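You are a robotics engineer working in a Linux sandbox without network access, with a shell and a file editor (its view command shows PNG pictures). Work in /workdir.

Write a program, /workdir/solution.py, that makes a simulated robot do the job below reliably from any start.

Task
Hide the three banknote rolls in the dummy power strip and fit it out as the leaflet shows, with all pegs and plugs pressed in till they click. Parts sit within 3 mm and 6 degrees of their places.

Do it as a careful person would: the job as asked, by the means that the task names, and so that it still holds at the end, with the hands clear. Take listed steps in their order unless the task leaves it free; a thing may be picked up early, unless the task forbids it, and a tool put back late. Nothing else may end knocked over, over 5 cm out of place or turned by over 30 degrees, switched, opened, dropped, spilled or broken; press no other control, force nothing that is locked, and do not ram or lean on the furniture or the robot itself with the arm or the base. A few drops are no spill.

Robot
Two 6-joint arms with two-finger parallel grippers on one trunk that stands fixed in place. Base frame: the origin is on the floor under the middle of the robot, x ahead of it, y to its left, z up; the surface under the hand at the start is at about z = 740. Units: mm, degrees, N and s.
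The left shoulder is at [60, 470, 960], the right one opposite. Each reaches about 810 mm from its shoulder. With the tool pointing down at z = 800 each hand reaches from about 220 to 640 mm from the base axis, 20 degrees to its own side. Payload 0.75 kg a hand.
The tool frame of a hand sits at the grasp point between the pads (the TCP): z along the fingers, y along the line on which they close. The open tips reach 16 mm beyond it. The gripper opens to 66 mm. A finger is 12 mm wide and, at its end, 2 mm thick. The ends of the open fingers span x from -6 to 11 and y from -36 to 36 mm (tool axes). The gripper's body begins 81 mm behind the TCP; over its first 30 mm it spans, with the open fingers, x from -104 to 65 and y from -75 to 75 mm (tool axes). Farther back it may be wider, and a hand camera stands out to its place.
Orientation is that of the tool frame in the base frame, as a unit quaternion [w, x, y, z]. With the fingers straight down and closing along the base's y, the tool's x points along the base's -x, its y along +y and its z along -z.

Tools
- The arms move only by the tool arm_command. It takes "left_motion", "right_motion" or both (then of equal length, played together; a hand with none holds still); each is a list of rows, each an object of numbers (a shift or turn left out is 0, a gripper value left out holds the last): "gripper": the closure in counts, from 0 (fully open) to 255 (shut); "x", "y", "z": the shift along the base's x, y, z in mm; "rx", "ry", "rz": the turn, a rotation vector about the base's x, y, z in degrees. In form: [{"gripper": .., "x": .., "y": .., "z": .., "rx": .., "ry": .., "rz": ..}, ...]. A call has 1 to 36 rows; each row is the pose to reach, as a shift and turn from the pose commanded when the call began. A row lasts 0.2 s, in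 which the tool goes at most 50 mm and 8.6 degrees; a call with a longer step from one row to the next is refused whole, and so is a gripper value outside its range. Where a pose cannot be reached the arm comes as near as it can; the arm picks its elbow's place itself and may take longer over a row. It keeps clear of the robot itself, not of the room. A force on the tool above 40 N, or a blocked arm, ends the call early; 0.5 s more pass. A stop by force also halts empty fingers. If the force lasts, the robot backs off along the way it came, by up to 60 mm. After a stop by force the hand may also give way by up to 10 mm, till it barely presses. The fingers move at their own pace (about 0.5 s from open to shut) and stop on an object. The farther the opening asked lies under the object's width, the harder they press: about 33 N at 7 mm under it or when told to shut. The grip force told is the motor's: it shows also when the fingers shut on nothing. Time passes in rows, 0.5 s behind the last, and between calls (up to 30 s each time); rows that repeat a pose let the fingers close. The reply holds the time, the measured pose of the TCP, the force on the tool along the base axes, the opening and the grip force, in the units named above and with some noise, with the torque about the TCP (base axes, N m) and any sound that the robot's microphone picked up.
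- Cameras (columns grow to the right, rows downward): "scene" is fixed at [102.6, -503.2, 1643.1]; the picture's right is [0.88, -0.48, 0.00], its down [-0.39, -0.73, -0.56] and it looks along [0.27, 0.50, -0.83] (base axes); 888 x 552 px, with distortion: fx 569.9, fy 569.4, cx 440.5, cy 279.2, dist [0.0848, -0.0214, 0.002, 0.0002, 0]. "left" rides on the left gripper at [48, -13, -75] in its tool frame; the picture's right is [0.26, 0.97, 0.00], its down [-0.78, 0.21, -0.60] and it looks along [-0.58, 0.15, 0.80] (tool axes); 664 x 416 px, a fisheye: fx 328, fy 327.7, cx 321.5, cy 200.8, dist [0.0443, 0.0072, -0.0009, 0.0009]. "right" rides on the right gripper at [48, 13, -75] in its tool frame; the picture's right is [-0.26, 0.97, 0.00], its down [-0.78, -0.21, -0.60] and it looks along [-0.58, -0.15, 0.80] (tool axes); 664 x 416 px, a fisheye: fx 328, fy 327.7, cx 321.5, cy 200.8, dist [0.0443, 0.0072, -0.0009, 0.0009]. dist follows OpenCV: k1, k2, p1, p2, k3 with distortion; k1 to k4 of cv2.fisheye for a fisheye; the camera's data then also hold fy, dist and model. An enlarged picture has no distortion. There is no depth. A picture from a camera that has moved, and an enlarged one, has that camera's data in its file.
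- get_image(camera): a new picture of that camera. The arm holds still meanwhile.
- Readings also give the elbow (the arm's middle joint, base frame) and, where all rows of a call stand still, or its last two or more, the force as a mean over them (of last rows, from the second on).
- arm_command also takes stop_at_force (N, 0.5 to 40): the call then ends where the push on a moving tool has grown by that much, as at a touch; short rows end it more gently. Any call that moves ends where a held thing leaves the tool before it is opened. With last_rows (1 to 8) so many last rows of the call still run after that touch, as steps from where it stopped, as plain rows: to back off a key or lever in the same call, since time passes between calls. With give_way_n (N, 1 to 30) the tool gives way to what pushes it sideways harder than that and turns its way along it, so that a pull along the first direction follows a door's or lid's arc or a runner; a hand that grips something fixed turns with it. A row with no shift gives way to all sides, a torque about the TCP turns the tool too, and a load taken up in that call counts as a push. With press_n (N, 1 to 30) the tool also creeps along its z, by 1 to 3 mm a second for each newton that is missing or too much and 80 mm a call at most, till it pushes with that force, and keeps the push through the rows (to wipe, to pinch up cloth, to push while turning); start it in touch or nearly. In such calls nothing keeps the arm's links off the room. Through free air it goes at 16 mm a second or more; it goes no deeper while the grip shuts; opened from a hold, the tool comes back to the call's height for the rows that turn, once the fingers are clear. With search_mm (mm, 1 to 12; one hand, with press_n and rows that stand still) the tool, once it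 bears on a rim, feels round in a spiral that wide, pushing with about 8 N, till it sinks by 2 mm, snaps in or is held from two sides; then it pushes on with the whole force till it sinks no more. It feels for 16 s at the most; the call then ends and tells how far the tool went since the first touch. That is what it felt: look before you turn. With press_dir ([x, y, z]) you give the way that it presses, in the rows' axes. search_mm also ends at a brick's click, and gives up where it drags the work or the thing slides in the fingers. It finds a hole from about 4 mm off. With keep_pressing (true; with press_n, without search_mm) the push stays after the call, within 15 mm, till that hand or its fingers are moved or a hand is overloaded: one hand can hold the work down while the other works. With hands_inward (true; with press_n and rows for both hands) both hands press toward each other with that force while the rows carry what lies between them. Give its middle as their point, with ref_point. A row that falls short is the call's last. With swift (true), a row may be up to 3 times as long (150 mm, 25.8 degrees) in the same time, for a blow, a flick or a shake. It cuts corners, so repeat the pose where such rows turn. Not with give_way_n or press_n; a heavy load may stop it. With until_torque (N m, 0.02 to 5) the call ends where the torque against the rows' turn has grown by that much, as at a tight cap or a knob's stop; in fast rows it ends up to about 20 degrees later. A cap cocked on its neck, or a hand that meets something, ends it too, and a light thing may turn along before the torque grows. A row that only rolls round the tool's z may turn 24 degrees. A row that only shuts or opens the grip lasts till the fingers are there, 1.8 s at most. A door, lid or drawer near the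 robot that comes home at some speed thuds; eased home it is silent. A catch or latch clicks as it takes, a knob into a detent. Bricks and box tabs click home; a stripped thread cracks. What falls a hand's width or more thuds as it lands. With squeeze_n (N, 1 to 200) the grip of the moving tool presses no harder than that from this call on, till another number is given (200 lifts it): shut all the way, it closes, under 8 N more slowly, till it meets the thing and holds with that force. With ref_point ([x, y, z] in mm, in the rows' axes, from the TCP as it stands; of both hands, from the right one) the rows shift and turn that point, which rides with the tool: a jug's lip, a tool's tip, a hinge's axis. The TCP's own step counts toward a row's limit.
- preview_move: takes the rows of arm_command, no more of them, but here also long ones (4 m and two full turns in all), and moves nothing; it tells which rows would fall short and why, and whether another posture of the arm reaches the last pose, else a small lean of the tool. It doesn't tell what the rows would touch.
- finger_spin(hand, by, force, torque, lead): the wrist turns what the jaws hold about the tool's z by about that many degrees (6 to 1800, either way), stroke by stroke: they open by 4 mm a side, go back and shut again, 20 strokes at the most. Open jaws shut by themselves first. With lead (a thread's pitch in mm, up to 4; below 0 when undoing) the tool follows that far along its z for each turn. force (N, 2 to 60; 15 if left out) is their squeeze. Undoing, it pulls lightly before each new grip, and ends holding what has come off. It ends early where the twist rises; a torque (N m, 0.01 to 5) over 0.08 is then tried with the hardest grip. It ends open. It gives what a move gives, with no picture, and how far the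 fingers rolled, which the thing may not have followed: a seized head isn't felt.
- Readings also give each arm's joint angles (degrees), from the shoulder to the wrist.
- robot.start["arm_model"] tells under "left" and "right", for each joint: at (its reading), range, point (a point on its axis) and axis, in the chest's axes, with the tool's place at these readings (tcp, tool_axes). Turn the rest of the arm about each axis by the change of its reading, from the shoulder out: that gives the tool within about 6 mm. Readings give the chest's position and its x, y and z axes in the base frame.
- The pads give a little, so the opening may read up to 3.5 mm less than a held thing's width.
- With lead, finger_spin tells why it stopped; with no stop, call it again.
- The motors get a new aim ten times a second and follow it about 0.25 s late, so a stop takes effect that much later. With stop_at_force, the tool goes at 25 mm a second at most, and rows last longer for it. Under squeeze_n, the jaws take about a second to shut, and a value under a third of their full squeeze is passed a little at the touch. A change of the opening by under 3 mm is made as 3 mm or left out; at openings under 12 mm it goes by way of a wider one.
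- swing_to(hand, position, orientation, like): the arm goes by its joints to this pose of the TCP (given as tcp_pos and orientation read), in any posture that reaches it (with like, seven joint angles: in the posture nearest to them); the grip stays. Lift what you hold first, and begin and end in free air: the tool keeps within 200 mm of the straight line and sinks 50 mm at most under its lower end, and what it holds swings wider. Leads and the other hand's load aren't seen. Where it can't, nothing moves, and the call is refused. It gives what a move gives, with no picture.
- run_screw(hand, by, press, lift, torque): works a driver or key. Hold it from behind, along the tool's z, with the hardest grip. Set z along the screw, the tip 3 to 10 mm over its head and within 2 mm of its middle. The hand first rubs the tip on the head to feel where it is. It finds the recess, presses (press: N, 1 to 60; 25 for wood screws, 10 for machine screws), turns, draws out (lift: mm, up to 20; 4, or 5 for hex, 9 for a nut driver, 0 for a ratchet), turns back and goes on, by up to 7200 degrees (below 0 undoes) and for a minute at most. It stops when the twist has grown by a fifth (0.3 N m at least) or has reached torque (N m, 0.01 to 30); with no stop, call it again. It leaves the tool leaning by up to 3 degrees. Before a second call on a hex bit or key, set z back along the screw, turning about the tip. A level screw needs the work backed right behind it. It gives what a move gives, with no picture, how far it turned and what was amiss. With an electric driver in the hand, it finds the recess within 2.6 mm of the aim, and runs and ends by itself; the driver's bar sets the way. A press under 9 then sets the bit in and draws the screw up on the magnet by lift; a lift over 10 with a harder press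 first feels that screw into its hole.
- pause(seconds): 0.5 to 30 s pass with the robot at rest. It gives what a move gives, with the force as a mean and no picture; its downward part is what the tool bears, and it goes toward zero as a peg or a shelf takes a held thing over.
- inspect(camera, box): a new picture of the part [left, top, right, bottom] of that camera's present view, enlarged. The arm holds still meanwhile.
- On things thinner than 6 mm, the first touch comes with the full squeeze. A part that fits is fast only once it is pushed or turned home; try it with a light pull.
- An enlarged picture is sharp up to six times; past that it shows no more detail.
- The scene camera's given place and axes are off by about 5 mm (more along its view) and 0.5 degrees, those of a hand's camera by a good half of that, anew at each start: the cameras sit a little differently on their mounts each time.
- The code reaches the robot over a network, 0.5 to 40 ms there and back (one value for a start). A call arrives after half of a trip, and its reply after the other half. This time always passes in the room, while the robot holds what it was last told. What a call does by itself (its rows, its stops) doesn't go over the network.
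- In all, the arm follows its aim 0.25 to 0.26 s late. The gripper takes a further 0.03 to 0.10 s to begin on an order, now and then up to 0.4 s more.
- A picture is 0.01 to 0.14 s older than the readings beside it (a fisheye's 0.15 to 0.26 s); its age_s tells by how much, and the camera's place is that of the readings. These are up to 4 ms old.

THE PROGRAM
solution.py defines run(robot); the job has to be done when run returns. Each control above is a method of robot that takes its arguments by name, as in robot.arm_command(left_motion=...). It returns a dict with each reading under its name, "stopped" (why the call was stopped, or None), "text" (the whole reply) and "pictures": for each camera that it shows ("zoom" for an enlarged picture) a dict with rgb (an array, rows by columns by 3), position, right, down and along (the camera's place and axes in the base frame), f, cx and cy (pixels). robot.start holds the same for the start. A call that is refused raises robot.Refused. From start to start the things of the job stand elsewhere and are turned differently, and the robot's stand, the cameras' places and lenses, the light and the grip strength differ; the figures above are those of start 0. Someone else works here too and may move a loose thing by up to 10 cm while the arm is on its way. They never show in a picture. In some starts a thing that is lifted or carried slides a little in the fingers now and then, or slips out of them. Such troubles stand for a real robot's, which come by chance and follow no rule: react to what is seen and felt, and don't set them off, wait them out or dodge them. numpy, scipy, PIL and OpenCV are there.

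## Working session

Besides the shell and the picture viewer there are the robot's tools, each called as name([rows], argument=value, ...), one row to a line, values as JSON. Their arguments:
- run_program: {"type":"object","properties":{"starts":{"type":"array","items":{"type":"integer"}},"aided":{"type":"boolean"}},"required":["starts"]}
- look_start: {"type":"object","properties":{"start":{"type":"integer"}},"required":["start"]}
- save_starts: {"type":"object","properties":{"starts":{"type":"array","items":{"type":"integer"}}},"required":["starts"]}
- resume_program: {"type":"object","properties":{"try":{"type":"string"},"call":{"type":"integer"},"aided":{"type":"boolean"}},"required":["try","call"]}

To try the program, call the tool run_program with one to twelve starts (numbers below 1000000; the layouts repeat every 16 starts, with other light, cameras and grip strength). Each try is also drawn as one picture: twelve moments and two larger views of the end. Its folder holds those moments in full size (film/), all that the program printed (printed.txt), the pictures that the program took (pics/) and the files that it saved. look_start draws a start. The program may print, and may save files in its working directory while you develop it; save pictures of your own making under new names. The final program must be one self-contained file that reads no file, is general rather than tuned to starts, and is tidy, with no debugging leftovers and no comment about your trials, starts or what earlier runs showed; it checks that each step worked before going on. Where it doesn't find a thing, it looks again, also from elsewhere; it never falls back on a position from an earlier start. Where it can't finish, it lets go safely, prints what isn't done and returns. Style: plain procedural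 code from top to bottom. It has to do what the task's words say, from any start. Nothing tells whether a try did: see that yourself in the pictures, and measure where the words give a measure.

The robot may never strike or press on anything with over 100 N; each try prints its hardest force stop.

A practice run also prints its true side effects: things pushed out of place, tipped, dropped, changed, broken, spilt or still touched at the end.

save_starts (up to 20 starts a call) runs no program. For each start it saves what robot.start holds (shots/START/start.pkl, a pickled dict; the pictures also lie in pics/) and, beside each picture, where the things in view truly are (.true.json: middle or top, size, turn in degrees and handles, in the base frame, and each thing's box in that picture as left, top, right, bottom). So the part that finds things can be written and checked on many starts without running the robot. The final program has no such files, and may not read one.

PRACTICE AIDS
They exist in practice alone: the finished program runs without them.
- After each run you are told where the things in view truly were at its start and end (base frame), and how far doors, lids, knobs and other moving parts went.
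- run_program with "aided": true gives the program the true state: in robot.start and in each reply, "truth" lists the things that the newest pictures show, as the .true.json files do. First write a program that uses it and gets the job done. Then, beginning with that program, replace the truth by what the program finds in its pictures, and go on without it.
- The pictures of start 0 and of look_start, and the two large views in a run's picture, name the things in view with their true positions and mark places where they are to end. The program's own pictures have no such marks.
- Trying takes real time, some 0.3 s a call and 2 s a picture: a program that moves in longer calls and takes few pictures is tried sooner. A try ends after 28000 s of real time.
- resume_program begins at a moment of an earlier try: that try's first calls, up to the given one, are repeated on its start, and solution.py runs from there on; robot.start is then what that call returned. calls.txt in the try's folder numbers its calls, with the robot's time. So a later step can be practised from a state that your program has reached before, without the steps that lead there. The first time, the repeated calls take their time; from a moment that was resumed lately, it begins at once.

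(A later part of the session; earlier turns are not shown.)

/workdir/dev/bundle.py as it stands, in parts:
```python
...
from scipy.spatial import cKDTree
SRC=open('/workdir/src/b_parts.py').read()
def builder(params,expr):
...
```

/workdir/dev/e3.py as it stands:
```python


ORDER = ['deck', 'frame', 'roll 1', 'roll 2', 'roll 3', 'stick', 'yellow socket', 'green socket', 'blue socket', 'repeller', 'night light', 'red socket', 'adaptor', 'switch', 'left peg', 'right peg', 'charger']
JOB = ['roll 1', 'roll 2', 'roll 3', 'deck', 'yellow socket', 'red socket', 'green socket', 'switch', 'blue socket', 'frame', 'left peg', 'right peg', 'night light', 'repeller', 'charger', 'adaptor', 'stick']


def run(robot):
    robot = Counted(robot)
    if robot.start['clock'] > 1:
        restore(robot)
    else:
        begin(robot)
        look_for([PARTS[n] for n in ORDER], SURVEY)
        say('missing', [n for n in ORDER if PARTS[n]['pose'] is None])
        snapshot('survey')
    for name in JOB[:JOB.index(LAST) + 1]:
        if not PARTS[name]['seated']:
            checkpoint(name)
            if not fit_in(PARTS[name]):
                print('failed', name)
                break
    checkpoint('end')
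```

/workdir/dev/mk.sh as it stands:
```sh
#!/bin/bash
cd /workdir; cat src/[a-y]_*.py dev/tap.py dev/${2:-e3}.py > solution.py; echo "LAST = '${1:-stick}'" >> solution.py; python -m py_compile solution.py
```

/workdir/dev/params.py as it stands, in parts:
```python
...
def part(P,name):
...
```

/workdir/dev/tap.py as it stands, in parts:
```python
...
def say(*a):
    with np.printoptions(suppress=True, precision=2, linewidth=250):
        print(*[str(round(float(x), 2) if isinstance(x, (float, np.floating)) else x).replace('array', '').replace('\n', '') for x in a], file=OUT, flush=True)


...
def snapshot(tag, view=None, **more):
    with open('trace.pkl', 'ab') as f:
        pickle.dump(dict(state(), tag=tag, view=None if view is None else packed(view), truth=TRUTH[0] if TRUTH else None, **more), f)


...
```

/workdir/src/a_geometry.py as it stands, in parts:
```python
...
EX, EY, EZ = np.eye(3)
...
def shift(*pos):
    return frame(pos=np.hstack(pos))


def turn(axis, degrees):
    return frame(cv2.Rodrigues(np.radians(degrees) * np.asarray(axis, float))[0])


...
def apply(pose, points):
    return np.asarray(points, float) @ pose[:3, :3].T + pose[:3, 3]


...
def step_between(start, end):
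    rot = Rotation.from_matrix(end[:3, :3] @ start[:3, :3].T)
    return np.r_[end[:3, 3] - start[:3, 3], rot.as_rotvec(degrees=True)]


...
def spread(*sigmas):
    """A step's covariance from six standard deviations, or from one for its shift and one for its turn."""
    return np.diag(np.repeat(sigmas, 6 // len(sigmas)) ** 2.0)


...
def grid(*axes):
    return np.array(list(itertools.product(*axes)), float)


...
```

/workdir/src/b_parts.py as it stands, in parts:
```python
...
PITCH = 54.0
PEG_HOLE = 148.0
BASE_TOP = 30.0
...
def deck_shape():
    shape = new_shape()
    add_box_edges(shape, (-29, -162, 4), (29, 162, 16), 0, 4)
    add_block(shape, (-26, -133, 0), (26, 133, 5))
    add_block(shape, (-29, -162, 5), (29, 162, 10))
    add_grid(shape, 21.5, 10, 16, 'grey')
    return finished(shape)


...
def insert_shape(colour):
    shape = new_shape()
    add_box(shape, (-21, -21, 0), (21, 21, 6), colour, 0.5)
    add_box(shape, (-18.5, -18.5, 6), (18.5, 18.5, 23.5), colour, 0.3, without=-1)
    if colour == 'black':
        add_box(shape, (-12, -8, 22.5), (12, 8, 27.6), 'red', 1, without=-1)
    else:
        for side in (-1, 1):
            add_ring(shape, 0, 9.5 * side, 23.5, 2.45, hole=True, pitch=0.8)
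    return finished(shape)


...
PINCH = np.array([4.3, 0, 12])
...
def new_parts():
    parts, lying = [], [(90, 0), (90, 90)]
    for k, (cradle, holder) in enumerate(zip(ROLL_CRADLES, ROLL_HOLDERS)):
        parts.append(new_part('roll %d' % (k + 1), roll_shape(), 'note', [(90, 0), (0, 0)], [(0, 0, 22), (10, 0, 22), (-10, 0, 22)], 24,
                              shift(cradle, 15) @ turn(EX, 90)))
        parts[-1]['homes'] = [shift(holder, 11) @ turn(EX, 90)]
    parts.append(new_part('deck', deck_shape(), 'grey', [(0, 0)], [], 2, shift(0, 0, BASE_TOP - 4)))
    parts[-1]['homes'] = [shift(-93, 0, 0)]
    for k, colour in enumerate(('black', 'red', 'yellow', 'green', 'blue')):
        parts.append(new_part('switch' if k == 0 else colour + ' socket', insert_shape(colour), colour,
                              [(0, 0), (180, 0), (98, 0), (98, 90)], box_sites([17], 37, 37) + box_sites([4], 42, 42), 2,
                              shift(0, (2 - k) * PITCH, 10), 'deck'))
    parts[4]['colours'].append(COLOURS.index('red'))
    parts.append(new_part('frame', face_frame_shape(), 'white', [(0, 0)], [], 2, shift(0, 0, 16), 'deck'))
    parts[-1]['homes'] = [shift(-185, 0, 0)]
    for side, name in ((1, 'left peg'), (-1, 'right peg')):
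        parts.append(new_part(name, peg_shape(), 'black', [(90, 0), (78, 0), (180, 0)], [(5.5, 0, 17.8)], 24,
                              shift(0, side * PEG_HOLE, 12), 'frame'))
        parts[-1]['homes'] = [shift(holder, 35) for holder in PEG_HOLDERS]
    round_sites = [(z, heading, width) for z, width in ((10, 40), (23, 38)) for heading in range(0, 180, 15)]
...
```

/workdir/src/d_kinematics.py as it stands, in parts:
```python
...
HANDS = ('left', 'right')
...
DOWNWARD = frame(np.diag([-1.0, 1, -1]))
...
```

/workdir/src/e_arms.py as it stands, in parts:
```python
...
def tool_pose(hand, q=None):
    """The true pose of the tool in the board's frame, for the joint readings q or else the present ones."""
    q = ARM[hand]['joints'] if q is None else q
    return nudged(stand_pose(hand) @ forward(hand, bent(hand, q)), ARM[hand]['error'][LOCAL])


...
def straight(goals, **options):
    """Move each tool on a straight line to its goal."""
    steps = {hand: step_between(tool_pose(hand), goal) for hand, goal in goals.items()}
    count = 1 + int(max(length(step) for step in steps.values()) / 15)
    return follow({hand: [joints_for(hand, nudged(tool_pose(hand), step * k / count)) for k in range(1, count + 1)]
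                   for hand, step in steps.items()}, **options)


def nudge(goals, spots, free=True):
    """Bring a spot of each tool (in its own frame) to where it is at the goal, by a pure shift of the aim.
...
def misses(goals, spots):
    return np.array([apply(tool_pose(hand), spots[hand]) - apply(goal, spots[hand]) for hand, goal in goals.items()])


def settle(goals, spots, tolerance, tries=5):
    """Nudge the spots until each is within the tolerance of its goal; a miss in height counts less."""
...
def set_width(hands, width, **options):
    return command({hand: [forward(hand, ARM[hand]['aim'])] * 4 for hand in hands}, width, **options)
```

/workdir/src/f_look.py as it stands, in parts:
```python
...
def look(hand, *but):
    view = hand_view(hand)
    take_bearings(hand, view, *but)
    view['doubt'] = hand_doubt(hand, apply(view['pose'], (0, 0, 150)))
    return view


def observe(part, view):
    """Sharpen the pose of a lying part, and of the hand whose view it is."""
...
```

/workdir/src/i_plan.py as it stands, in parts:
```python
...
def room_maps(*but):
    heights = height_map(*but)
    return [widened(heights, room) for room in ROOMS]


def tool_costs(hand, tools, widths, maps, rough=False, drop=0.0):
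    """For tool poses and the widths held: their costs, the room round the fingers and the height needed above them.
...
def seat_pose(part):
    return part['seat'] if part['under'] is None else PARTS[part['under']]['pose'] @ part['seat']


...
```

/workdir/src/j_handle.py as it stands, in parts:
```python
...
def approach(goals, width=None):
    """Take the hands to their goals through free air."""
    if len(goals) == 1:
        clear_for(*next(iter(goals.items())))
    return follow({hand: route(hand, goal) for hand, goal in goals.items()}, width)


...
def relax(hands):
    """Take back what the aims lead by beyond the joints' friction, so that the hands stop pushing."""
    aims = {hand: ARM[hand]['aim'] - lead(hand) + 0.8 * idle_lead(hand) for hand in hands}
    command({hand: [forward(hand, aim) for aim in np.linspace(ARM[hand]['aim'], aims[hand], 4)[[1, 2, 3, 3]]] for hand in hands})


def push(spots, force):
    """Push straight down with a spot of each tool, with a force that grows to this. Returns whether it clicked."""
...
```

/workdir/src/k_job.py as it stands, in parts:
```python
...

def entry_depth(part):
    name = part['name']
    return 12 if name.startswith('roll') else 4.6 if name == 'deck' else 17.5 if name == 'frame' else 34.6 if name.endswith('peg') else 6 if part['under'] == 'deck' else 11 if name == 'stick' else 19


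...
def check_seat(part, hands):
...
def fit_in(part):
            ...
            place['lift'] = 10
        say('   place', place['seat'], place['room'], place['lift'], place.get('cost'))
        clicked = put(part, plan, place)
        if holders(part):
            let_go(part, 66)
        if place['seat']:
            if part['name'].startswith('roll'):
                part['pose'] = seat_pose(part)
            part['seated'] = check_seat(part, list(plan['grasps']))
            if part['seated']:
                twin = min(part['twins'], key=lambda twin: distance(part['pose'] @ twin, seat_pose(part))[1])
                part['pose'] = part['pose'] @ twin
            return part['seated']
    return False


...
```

View /workdir/dev/v.png

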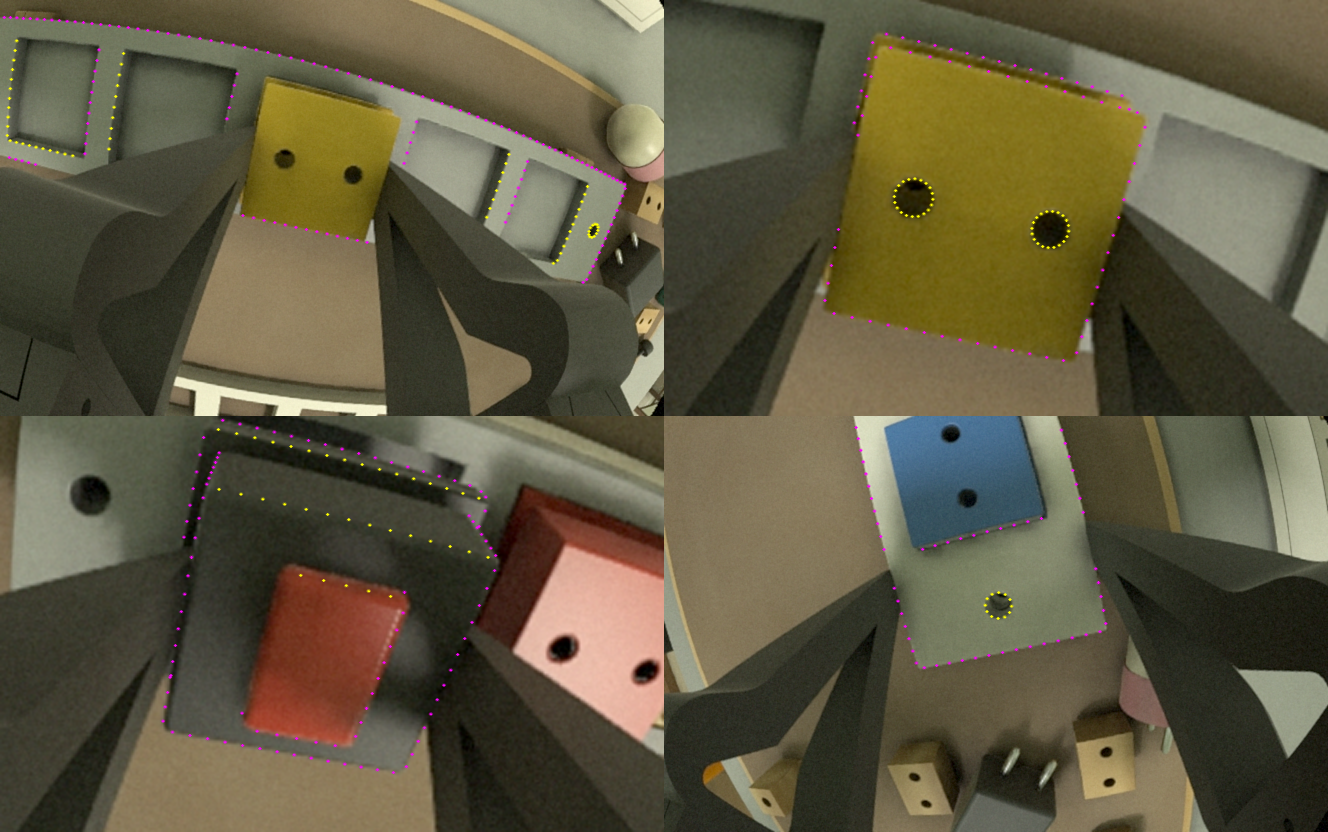

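```bash
cd /workdir && python - <<'EOF'
p='/workdir/src/b_parts.py'; s=open(p).read()
s=s.replace("(-29, -162, 4), (29, 162, 16)","(-29, -162, 4.3), (29, 162, 16)").replace("BASE_TOP - 4)","BASE_TOP - 4.3)").replace("shape, 21.5, 10","shape, 21.6, 9.6").replace("(29, 162, 10))","(29, 162, 9.6))").replace("PEG_HOLE = 148.0","PEG_HOLE = 148.1").replace("(2 - k) * PITCH, 10)","(2 - k) * PITCH, 9.6)").replace("23.5, 2.45","23.5, 2.55").replace("27.6","28")
open(p,'w').write(s)
p='/workdir/src/k_job.py'; s=open(p).read()
s=s.replace("4.6 if name == 'deck'","4.3 if name == 'deck'").replace("17.5 if name == 'frame' else 34.6","17.1 if name == 'frame' else 34.6").replace("else 6 if part['under']","else 6.4 if part['under']")
s=s.replace('''def entry_depth(part):''','''def press_home(part):
    """Press on the part's top with shut fingertips. Returns whether it clicked."""
    top, maps = part['points'][:, 2].max() * EZ, room_maps(part)
    tilts, yaws = grid(range(-55, 56, 5), range(0, 360, 15)).T
    tips = np.c_[PINCH[0] - np.clip(tilts, -5, 5), 0 * tilts, 16 + 0 * tilts]
    tools = np.array([turn(EZ, yaw) @ turn(EY, tilt) @ DOWNWARD @ shift(-tip) for tilt, yaw, tip in zip(tilts, yaws, tips)])
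    costs = np.array([tool_costs(hand, shift(apply(seat_pose(part), top)) @ tools, np.array(0.0), maps)[0] for hand in HANDS])
    k, best = np.unravel_index(np.argmin(costs + np.abs(tilts) / 40), costs.shape)
    hand, spots = HANDS[k], {HANDS[k]: tips[best]}
    say('   thumb', hand, tilts[best], yaws[best], costs[k, best], apply(tools[best], [(-0.8, 0, 16), (9.4, 0, 16)])[:, 2])

    def goals(gap):
        return {hand: shift(apply(part['pose'], top) + gap * EZ) @ tools[best]}

    approach(goals(30), 40)
    view = look(hand, part)
    observe(part, view)
    snapshot('press', view, hand=hand, name=part['name'])
    say('   stands', step_between(seat_pose(part), part['pose']))
    straight(goals(10), width=0, pace=0.5)
    for gap in (5, 2):
        settle(goals(gap), spots, 0.7, 3)
    nudge(goals(-1), spots, False)
    say('   touch', misses(goals(0), spots))
    for force in (8, 16, 24, 32):
        clicked = push(spots, force)
        say('   pushed', misses(goals(0), spots))
        if clicked:
            break
    part['pose'] = seat_pose(part)
    part['doubt'] = spread(1, 2)
    relax([hand])
    straight({hand: shift(0, 0, 35) @ tool_pose(hand)}, pace=0.5)
    set_width([hand], 50)
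    return clicked, hand


def entry_depth(part):''')
s=s.replace('''            part['seated'] = check_seat(part, list(plan['grasps']))
''','''            hands = list(plan['grasps'])
            if not clicked and part['under'] not in (None, 'deck'):
                check_seat(part, hands)
                clicked, hand = press_home(part)
                hands = [hand]
            part['seated'] = check_seat(part, hands)
''')
open(p,'w').write(s)
p='/workdir/dev/e3.py'; s=open(p).read()
s=s.replace("                break\n","                if JOB.index(name) < 10: break\n")
open(p,'w').write(s)
EOF
dev/mk.sh stick; tail -3 runs/015_start1/calls.txt
```

```text
538 847.0 s get_image
539 847.2 s get_image
540 848.3 s pause
```

resume_program(try="015_start1", call=540, aided=true)

```text
start 1: the program ran to its end; ended at 1864 s after 548 calls; force stops 7, the hardest at 40 N; side effects: none; picture: runs/016_start1/film.png
truly, at the start (base frame, mm): blue banknote roll middle [568.0, 295.0, 759.0], turned 0.0 degrees; blue banknote roll middle [508.0, 295.0, 759.0], turned 0.0 degrees; blue banknote roll middle [448.0, 295.0, 759.0], turned 0.0 degrees; socket deck middle [435.0, 50.0, 756.0], turned -90.0 degrees; switch insert middle [379.0, 258.0, 762.0], turned -140.0 degrees; red socket insert middle [430.0, 447.0, 760.0], turned 122.0 degrees; yellow socket insert middle [526.0, 404.0, 760.0], turned 122.0 degrees; green socket insert middle [324.0, 381.0, 760.0], turned -32.0 degrees; blue socket insert middle [395.0, 375.0, 760.0], turned 81.0 degrees; face frame middle [343.0, 50.0, 754.0], turned -90.0 degrees; locking peg middle [345.0, -233.0, 757.0], turned 116.0 degrees; locking peg middle [412.0, -331.0, 757.0], turned -136.0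 degrees; phone charger middle [664.0, -281.0, 753.0], turned -97.0 degrees; mains adaptor middle [506.0, -205.0, 764.0], turned -35.0 degrees; night light middle [589.0, -151.0, 768.0], turned -11.0 degrees; mosquito repeller middle [491.0, -341.0, 768.0], turned -82.0 degrees
truly, at the end (base frame, mm): socket deck middle [527.0, 51.0, 782.0], turned -90.0 degrees; switch insert middle [527.0, 159.0, 797.0], turned 90.0 degrees; red socket insert middle [527.0, 105.0, 795.0], turned -90.0 degrees; yellow socket insert middle [527.0, 51.0, 795.0], turned -90.0 degrees; green socket insert middle [527.0, -3.0, 795.0], turned 90.0 degrees; blue socket insert middle [527.0, -57.0, 795.0], turned 90.0 degrees; face frame middle [527.0, 51.0, 796.0], turned -90.0 degrees; locking peg middle [347.0, -232.0, 757.0], turned 116.0 degrees; locking peg middle [527.0, 199.0, 791.0], turned -142.0 degrees; phone charger middle [649.0, 104.0, 770.0], turned 82.0 degrees; mains adaptor middle [527.0, 52.0, 822.0], turned 90.0 degrees; night light middle [670.0, -176.0, 760.0], turned -155.0 degrees; mosquito repeller middle [527.0, -56.0, 813.0], turned -90.0 degrees; usb lamp middle [358.0, -315.0, 778.0], turned -90.0 degrees; brown parts board middle [453.0, 50.0, 761.0], turned -90.0 degrees; dummy power strip middle [527.0, 51.0, 763.0], turned -90.0 degrees
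failed right peg
failed night light
failed charger
failed stick
```

```bash
cd /workdir && cat runs/016_start1/log.txt | cut -c1-190 | grep -vE "there|  miss|  at " | head -130
```

```text
restored 540 0.2 0.0
=== #541 left peg clock 849.5 cpu 1.08
left peg 0 849.5
   plan 3.18 8 [('right', ([-0.,  0., -1.]))] [-108.04 -389.13    8.74]
   widths [15.4] 17.8
   grip right 0.97 [ 0.    0.01  0.07 -0.01  0.1  -0.14] innov [-0.85 -0.47 -0.26 -0.06  0.12  0.01]
   place False 8 0.0 2.94
   grip right 0.97 [-0.03  0.04  0.09 -0.01  0.09  0.11] innov [-0.65  0.09 -0.66 -0.01  0.15  0.03]
   settle 0.67 [[ 0.64  0.09 12.56]]
   grip right 0.95 [ 0.01 -0.    0.01  0.01  0.03  0.03] innov [-0.17 -0.02 -0.12 -0.    0.02 -0.01]
   settle 0.45 [[0.31 0.27 3.48]]
   grip right 1.0 [ 0.02 -0.03 -0.    0.02  0.02 -0.  ] innov [-0.21 -0.01 -0.13  0.01  0.02 -0.01]
   settle 0.29 [[-0.17  0.13  1.77]] [0. 0.]
   down -1.0 [[ 0.21 -0.19 -0.36]]
   down -1.0 [[ 0.32 -0.12 -0.34]]
   grip right 0.97 [ 0.    0.02  0.03 -0.    0.02  0.05] innov [-0.16 -0.02 -0.2   0.    0.02 -0.01]
   final [[ 0.11 -0.14 -0.56]]
left peg 1 943.2
   plan 1.42 8 [('left', ([-0.02, -0.52, -0.86]))] [-169.67 -115.79    7.65]
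   widths [16.5] 17.8
   grip left 0.9 [-2.7   0.19 -0.14  0.09 -0.63  0.11] innov [-0.4  -0.66 -0.57 -0.05  0.1   0.03]
   place True 8 10 0.93
   grip left 0.88 [0.53 0.01 2.29 0.11 2.81 0.1 ] innov [ 0.25  0.3   1.85  0.4  -0.41  0.05]
   settle 0.48 [[ 0.29 -0.37 46.78]]
   grip left 0.91 [-0.02  0.04  0.09 -0.27  0.6  -0.08] innov [-0.54 -0.25 -0.44  0.08  0.05 -0.05]
   settle 0.41 [[ 0.21  0.32 38.22]]
   grip left 0.82 [ 0.   -0.01 -0.01  0.02  0.17 -0.06] innov [-0.    0.01 -0.23  0.05 -0.04 -0.03]
   settle 0.66 [[-0.01 -0.13 37.65]] [0. 0.]
   enter 34.1 [[-0.85 -1.58 34.07]]
   enter 32.1 [[-0.83  0.76 31.61]]
   down 25.6 [[-0.48  0.53 25.32]]
   down 19.6 [[ 0.15  0.07 21.33]]
   down 13.6 [[ 1.42 -0.3  19.03]]
   down 9.0 [[ 1.33 -0.34 14.25]]
   down 9.0 [[ 1.34 -0.44 13.76]]
   grip left 0.92 [-0.01  0.01 -0.04 -0.03 -0.03  0.05] innov [-0.34  0.48  0.49 -0.08 -0.12 -0.08]
   final [[ 1.44 -0.07 14.05]]
   seat miss [ 0.13  0.56 13.85 -0.61 -2.52 -0.58]
   thumb left 0.0 330.0 0.01 [0. 0.]
   stands [ 0.06  0.73 13.86 -1.33 -2.09 14.42]
   touch [[ 0.7  -0.19  1.63]]
   push 8 None [([-4.2, 2.1, 11.7], ([ -0.08, 148.41,  78.3 ]))] None
   pushed [[0.24 0.09 0.56]]
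   push 16 None [([3.9, -2.3, 13.8], ([ -3.18, 150.65,  70.31]))] None
   pushed [[-2.86  2.33 -7.42]]
      #650 arm_command None ['heard: snap']
   push 24 None [([8.7, -5.6, 23.1], ([ -3.33, 150.97,  66.37]))] None
   pushed [[ -3.01   2.65 -11.36]]
      #651 arm_command stopped in row 3 (left hand): the force on the tool passed its limit at 40 N (the readings are from after the stop); the commanded pose is now the measured one ['stops
   push 32 stopped in row 3 (left hand): the force on the tool passed its limit at 40 N (the readings are from after the stop); the commanded pose is now the measured one [([-8.4, 4.4, -0.8]
   pushed [[ -3.12   2.24 -11.12]]
      #652 arm_command None ['stops so far: 1, the hardest at 40 N']
      #653 arm_command None ['stops so far: 1, the hardest at 40 N']
      #654 arm_command None ['stops so far: 1, the hardest at 40 N']
   seat miss [-0.12  1.31 -0.26 -0.74 -0.53 -0.01]
      #656 pause None ['stops so far: 1, the hardest at 40 N']
=== #656 right peg clock 1042.2 cpu 12.2
right peg 0 1042.2
      #657 arm_command None ['stops so far: 1, the hardest at 40 N']
   no plan
      #659 pause None ['stops so far: 1, the hardest at 40 N']
=== #659 night light clock 1047.1 cpu 12.94
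night light 0 1047.1
      #660 arm_command None ['stops so far: 1, the hardest at 40 N']
      #661 arm_command None ['stops so far: 1, the hardest at 40 N']
   plan 3.59 8 [('right', ([ 0.05,  0.35, -0.94]))] [  58.25 -211.58   19.53]
      #663 arm_command None ['stops so far: 1, the hardest at 40 N']
      #665 arm_command None ['stops so far: 1, the hardest at 40 N']
      #666 arm_command None ['stops so far: 1, the hardest at 40 N']
      #667 arm_command None ['stops so far: 1, the hardest at 40 N']
      #669 arm_command None ['stops so far: 1, the hardest at 40 N']
      #670 arm_command None ['stops so far: 1, the hardest at 40 N']
      #671 arm_command None ['stops so far: 1, the hardest at 40 N']
      #672 arm_command None ['stops so far: 1, the hardest at 40 N']
      #673 arm_command None ['stops so far: 1, the hardest at 40 N']
      #674 arm_command None ['stops so far: 1, the hardest at 40 N']
   widths [38.1] 40
      #675 arm_command stopped in row 8 (right hand): the held thing left the tool; the commanded pose is now the measured one ['stops so far: 1, the hardest at 40 N', 'stopped in row 8 (rig
      #676 arm_command None ['stops so far: 1, the hardest at 40 N']
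      #677 arm_command None ['stops so far: 1, the hardest at 40 N']
      #678 arm_command None ['stops so far: 1, the hardest at 40 N']
night light 1 1079.2
      #679 arm_command None ['stops so far: 1, the hardest at 40 N']
      #681 arm_command None ['stops so far: 1, the hardest at 40 N']
      #682 arm_command None ['stops so far: 1, the hardest at 40 N']
      #684 arm_command None ['stops so far: 1, the hardest at 40 N']
      #685 arm_command None ['stops so far: 1, the hardest at 40 N']
      #687 arm_command None ['stops so far: 1, the hardest at 40 N']
      #689 arm_command None ['stops so far: 1, the hardest at 40 N']
      #691 arm_command None ['stops so far: 1, the hardest at 40 N']
      #693 arm_command None ['stops so far: 1, the hardest at 40 N']
      #695 arm_command None ['stops so far: 1, the hardest at 40 N']
      #696 arm_command None ['stops so far: 1, the hardest at 40 N']
      #698 arm_command None ['stops so far: 1, the hardest at 40 N']
      #700 arm_command None ['stops so far: 1, the hardest at 40 N']
      #702 arm_command None ['stops so far: 1, the hardest at 40 N']
      #704 arm_command None ['stops so far: 1, the hardest at 40 N']
   no plan
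      #706 pause None ['stops so far: 1, the hardest at 40 N']
=== #706 repeller clock 1170.4 cpu 34.45
repeller 0 1170.4
      #707 arm_command None ['stops so far: 1, the hardest at 40 N']
   plan 1.31 8 [('right', ([-0.11, -0.61, -0.78]))] [ -37.49 -394.84   17.8 ]
      #709 arm_command None ['stops so far: 1, the hardest at 40 N']
      #711 arm_command None ['stops so far: 1, the hardest at 40 N']
      #712 arm_command None ['stops so far: 1, the hardest at 40 N']
      #713 arm_command None ['stops so far: 1, the hardest at 40 N']
      #714 arm_command None ['stops so far: 1, the hardest at 40 N']
      #716 arm_command None ['stops so far: 1, the hardest at 40 N']
      #717 arm_command None ['stops so far: 1, the hardest at 40 N']
      #718 arm_command None ['stops so far: 1, the hardest at 40 N']
      #719 arm_command None ['stops so far: 1, the hardest at 40 N']
      #720 arm_command None ['stops so far: 1, the hardest at 40 N']
      #721 arm_command None ['stops so far: 1, the hardest at 40 N']
   widths [38.9] 40
      #722 arm_command None ['stops so far: 1, the hardest at 40 N']
   grip right 0.97 [-0.63  0.24 -0.69 -1.26 -1.16  0.36] innov [-0.07 -0.67  0.31  0.07 -0.09  0.08]
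   place True 8 0.0 0.8
      #724 arm_command None ['stops so far: 1, the hardest at 40 N']
   grip right 1.0 [-0.04  0.01 -0.12 -0.13 -0.03 -0.09] innov [ 0.27  1.26  0.28  0.13 -0.06 -0.24]
      #726 arm_command None ['stops so far: 1, the hardest at 40 N']
      #727 arm_command None ['stops so far: 1, the hardest at 40 N']
      #728 arm_command None ['stops so far: 1, the hardest at 40 N']
      #729 arm_command None ['stops so far: 1, the hardest at 40 N']
   settle 0.72 [[ 0.18 -0.67 31.55]]
   grip right 1.0 [-0.02  0.   -0.05  0.01 -0.21 -0.09] innov [ 0.09  0.43  0.28 -0.13  0.02 -0.08]
      #731 arm_command None ['stops so far: 1, the hardest at 40 N']
      #732 arm_command None ['stops so far: 1, the hardest at 40 N']
      #733 arm_command None ['stops so far: 1, the hardest at 40 N']
   settle 0.71 [[ 0.05  0.59 24.08]]
```

View /workdir/runs/016_start1/film.png

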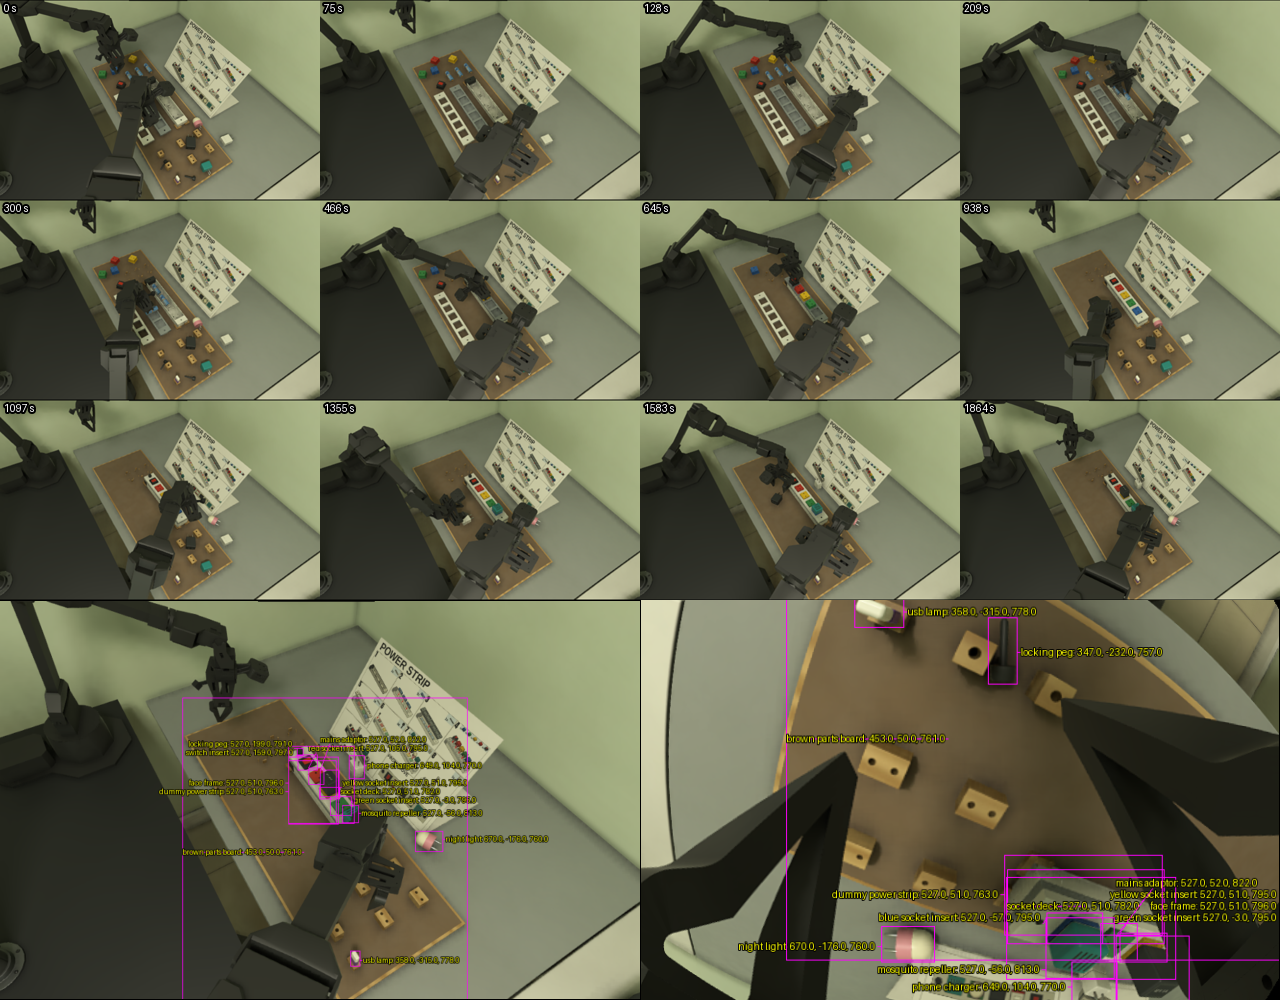

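```bash
cd /workdir; wc -l src/*.py dev/*.py; cat dev/mk.sh; cat dev/tap.py; cat dev/e3.py
```

```text
   200 src/a_geometry.py
   244 src/b_parts.py
   217 src/c_vision.py
    85 src/d_kinematics.py
   234 src/e_arms.py
   155 src/f_look.py
   142 src/g_space.py
   225 src/h_find.py
   118 src/i_plan.py
   128 src/j_handle.py
   196 src/k_job.py
     6 dev/a5.py
    39 dev/bundle.py
    30 dev/camfit.py
    39 dev/colours.py
    21 dev/det.py
    13 dev/e1.py
    40 dev/e2.py
    22 dev/e3.py
    40 dev/e4.py
    25 dev/e5.py
    29 dev/exp_head.py
    61 dev/fingerfit.py
    45 dev/harness.py
    39 dev/hull.py
    18 dev/kin1.py
    11 dev/kin2.py
    32 dev/label.py
    48 dev/lib.py
    62 dev/measure1.py
    50 dev/measure2.py
    14 dev/mont.py
    20 dev/ortho.py
    75 dev/params.py
    31 dev/plan.py
    18 dev/plot.py
     7 dev/sh.py
    10 dev/show.py
     7 dev/sysid.py
    17 dev/sysid2.py
    13 dev/sysid3.py
    37 dev/sysid4.py
    11 dev/sysid5.py
     6 dev/sysid6.py
    21 dev/sysid7.py
    14 dev/t.py
     6 dev/t2.py
    66 dev/tap.py
  2987 total
#!/bin/bash
cd /workdir; cat src/[a-y]_*.py dev/tap.py dev/${2:-e3}.py > solution.py; echo "LAST = '${1:-stick}'" >> solution.py; python -m py_compile solution.py


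import pickle, copy, glob, os
OUT = open('log.txt', 'w')
CALLS = [0]


class Counted:
    def __init__(self, robot):
        self.robot, self.start, self.Refused = robot, robot.start, robot.Refused

    def __getattr__(self, name):
        def call(**kw):
            CALLS[0] += 1
            reply = getattr(self.robot, name)(**kw)
            if name != 'get_image':
                extra = [l for l in reply['text'].split('\n') if any(w in l.lower() for w in ('sound', 'click', 'thud', 'stop', 'short', 'heard'))]
                if extra or reply['stopped']: say('      #%d' % CALLS[0], name, reply['stopped'], extra)
            elif 'truth' in reply:
                TRUTH[:] = [reply['truth']]
            return reply
        return call


TRUTH = []


def say(*a):
    with np.printoptions(suppress=True, precision=2, linewidth=250):
        print(*[str(round(float(x), 2) if isinstance(x, (float, np.floating)) else x).replace('array', '').replace('\n', '') for x in a], file=OUT, flush=True)


def packed(view):
    d = {k: v for k, v in view.items() if k not in ('rgb', 'distances', 'screens', 'gains')}
    d['png'] = cv2.imencode('.png', view['rgb'].astype(np.uint8))[1]
    return d


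def state():
    arms = {h: {k: (v['name'] if k == 'load' and v is not None else copy.deepcopy(v)) for k, v in ARM[h].items()} for h in HANDS}
    parts = {n: {k: copy.deepcopy(p.get(k)) for k in ('pose', 'doubt', 'seated', 'last', 'setbacks')} for n, p in PARTS.items()}
    return dict(arms=arms, parts=parts, robot={k: copy.deepcopy(ROBOT[k]) for k in ROBOT if k not in ('api', 'heights')}, call=CALLS[0])


def snapshot(tag, view=None, **more):
    with open('trace.pkl', 'ab') as f:
        pickle.dump(dict(state(), tag=tag, view=None if view is None else packed(view), truth=TRUTH[0] if TRUTH else None, **more), f)


def checkpoint(tag):
    reply = ROBOT['api'].pause(seconds=0.5); take_readings(reply)
    say('=== #%d' % CALLS[0], tag, 'clock', ROBOT['clock'], 'cpu', time.process_time())
    key = '_'.join('%d' % round(x / 2) for h in HANDS for x in reply[h + '_tcp_pos'])
    os.makedirs('states', exist_ok=True)
    pickle.dump(dict(state(), where=np.r_[reply['left_tcp_pos'], reply['right_tcp_pos']]), open('states/%d.pkl' % CALLS[0], 'wb'))


def restore(robot):
    S = robot.start; where = np.r_[S['left_tcp_pos'], S['right_tcp_pos']]
    k = os.getcwd().split('start')[-1].split('_')[0]
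    found = [pickle.load(open(f, 'rb')) for f in glob.glob('/workdir/runs/*_start%s*/states/*.pkl' % k)]
    st = min(found, key=lambda s: length(s['where'] - where) + abs(s['robot']['clock'] - S['clock']))
    say('restored', st['call'], length(st['where'] - where), st['robot']['clock'] - S['clock'])
    PARTS.update(new_parts()); ROBOT.update(st['robot'], api=robot); CALLS[0] = st['call']
    for n, p in st['parts'].items(): PARTS[n].update(p)
    for h, a in st['arms'].items(): ARM[h] = dict(a, load=PARTS.get(a['load']))


ORDER = ['deck', 'frame', 'roll 1', 'roll 2', 'roll 3', 'stick', 'yellow socket', 'green socket', 'blue socket', 'repeller', 'night light', 'red socket', 'adaptor', 'switch', 'left peg', 'right peg', 'charger']
JOB = ['roll 1', 'roll 2', 'roll 3', 'deck', 'yellow socket', 'red socket', 'green socket', 'switch', 'blue socket', 'frame', 'left peg', 'right peg', 'night light', 'repeller', 'charger', 'adaptor', 'stick']


def run(robot):
    robot = Counted(robot)
    if robot.start['clock'] > 1:
        restore(robot)
    else:
        begin(robot)
        look_for([PARTS[n] for n in ORDER], SURVEY)
        say('missing', [n for n in ORDER if PARTS[n]['pose'] is None])
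        snapshot('survey')
    for name in JOB[:JOB.index(LAST) + 1]:
        if not PARTS[name]['seated']:
            checkpoint(name)
            if not fit_in(PARTS[name]):
                print('failed', name)
                if JOB.index(name) < 10: break
    checkpoint('end')
```

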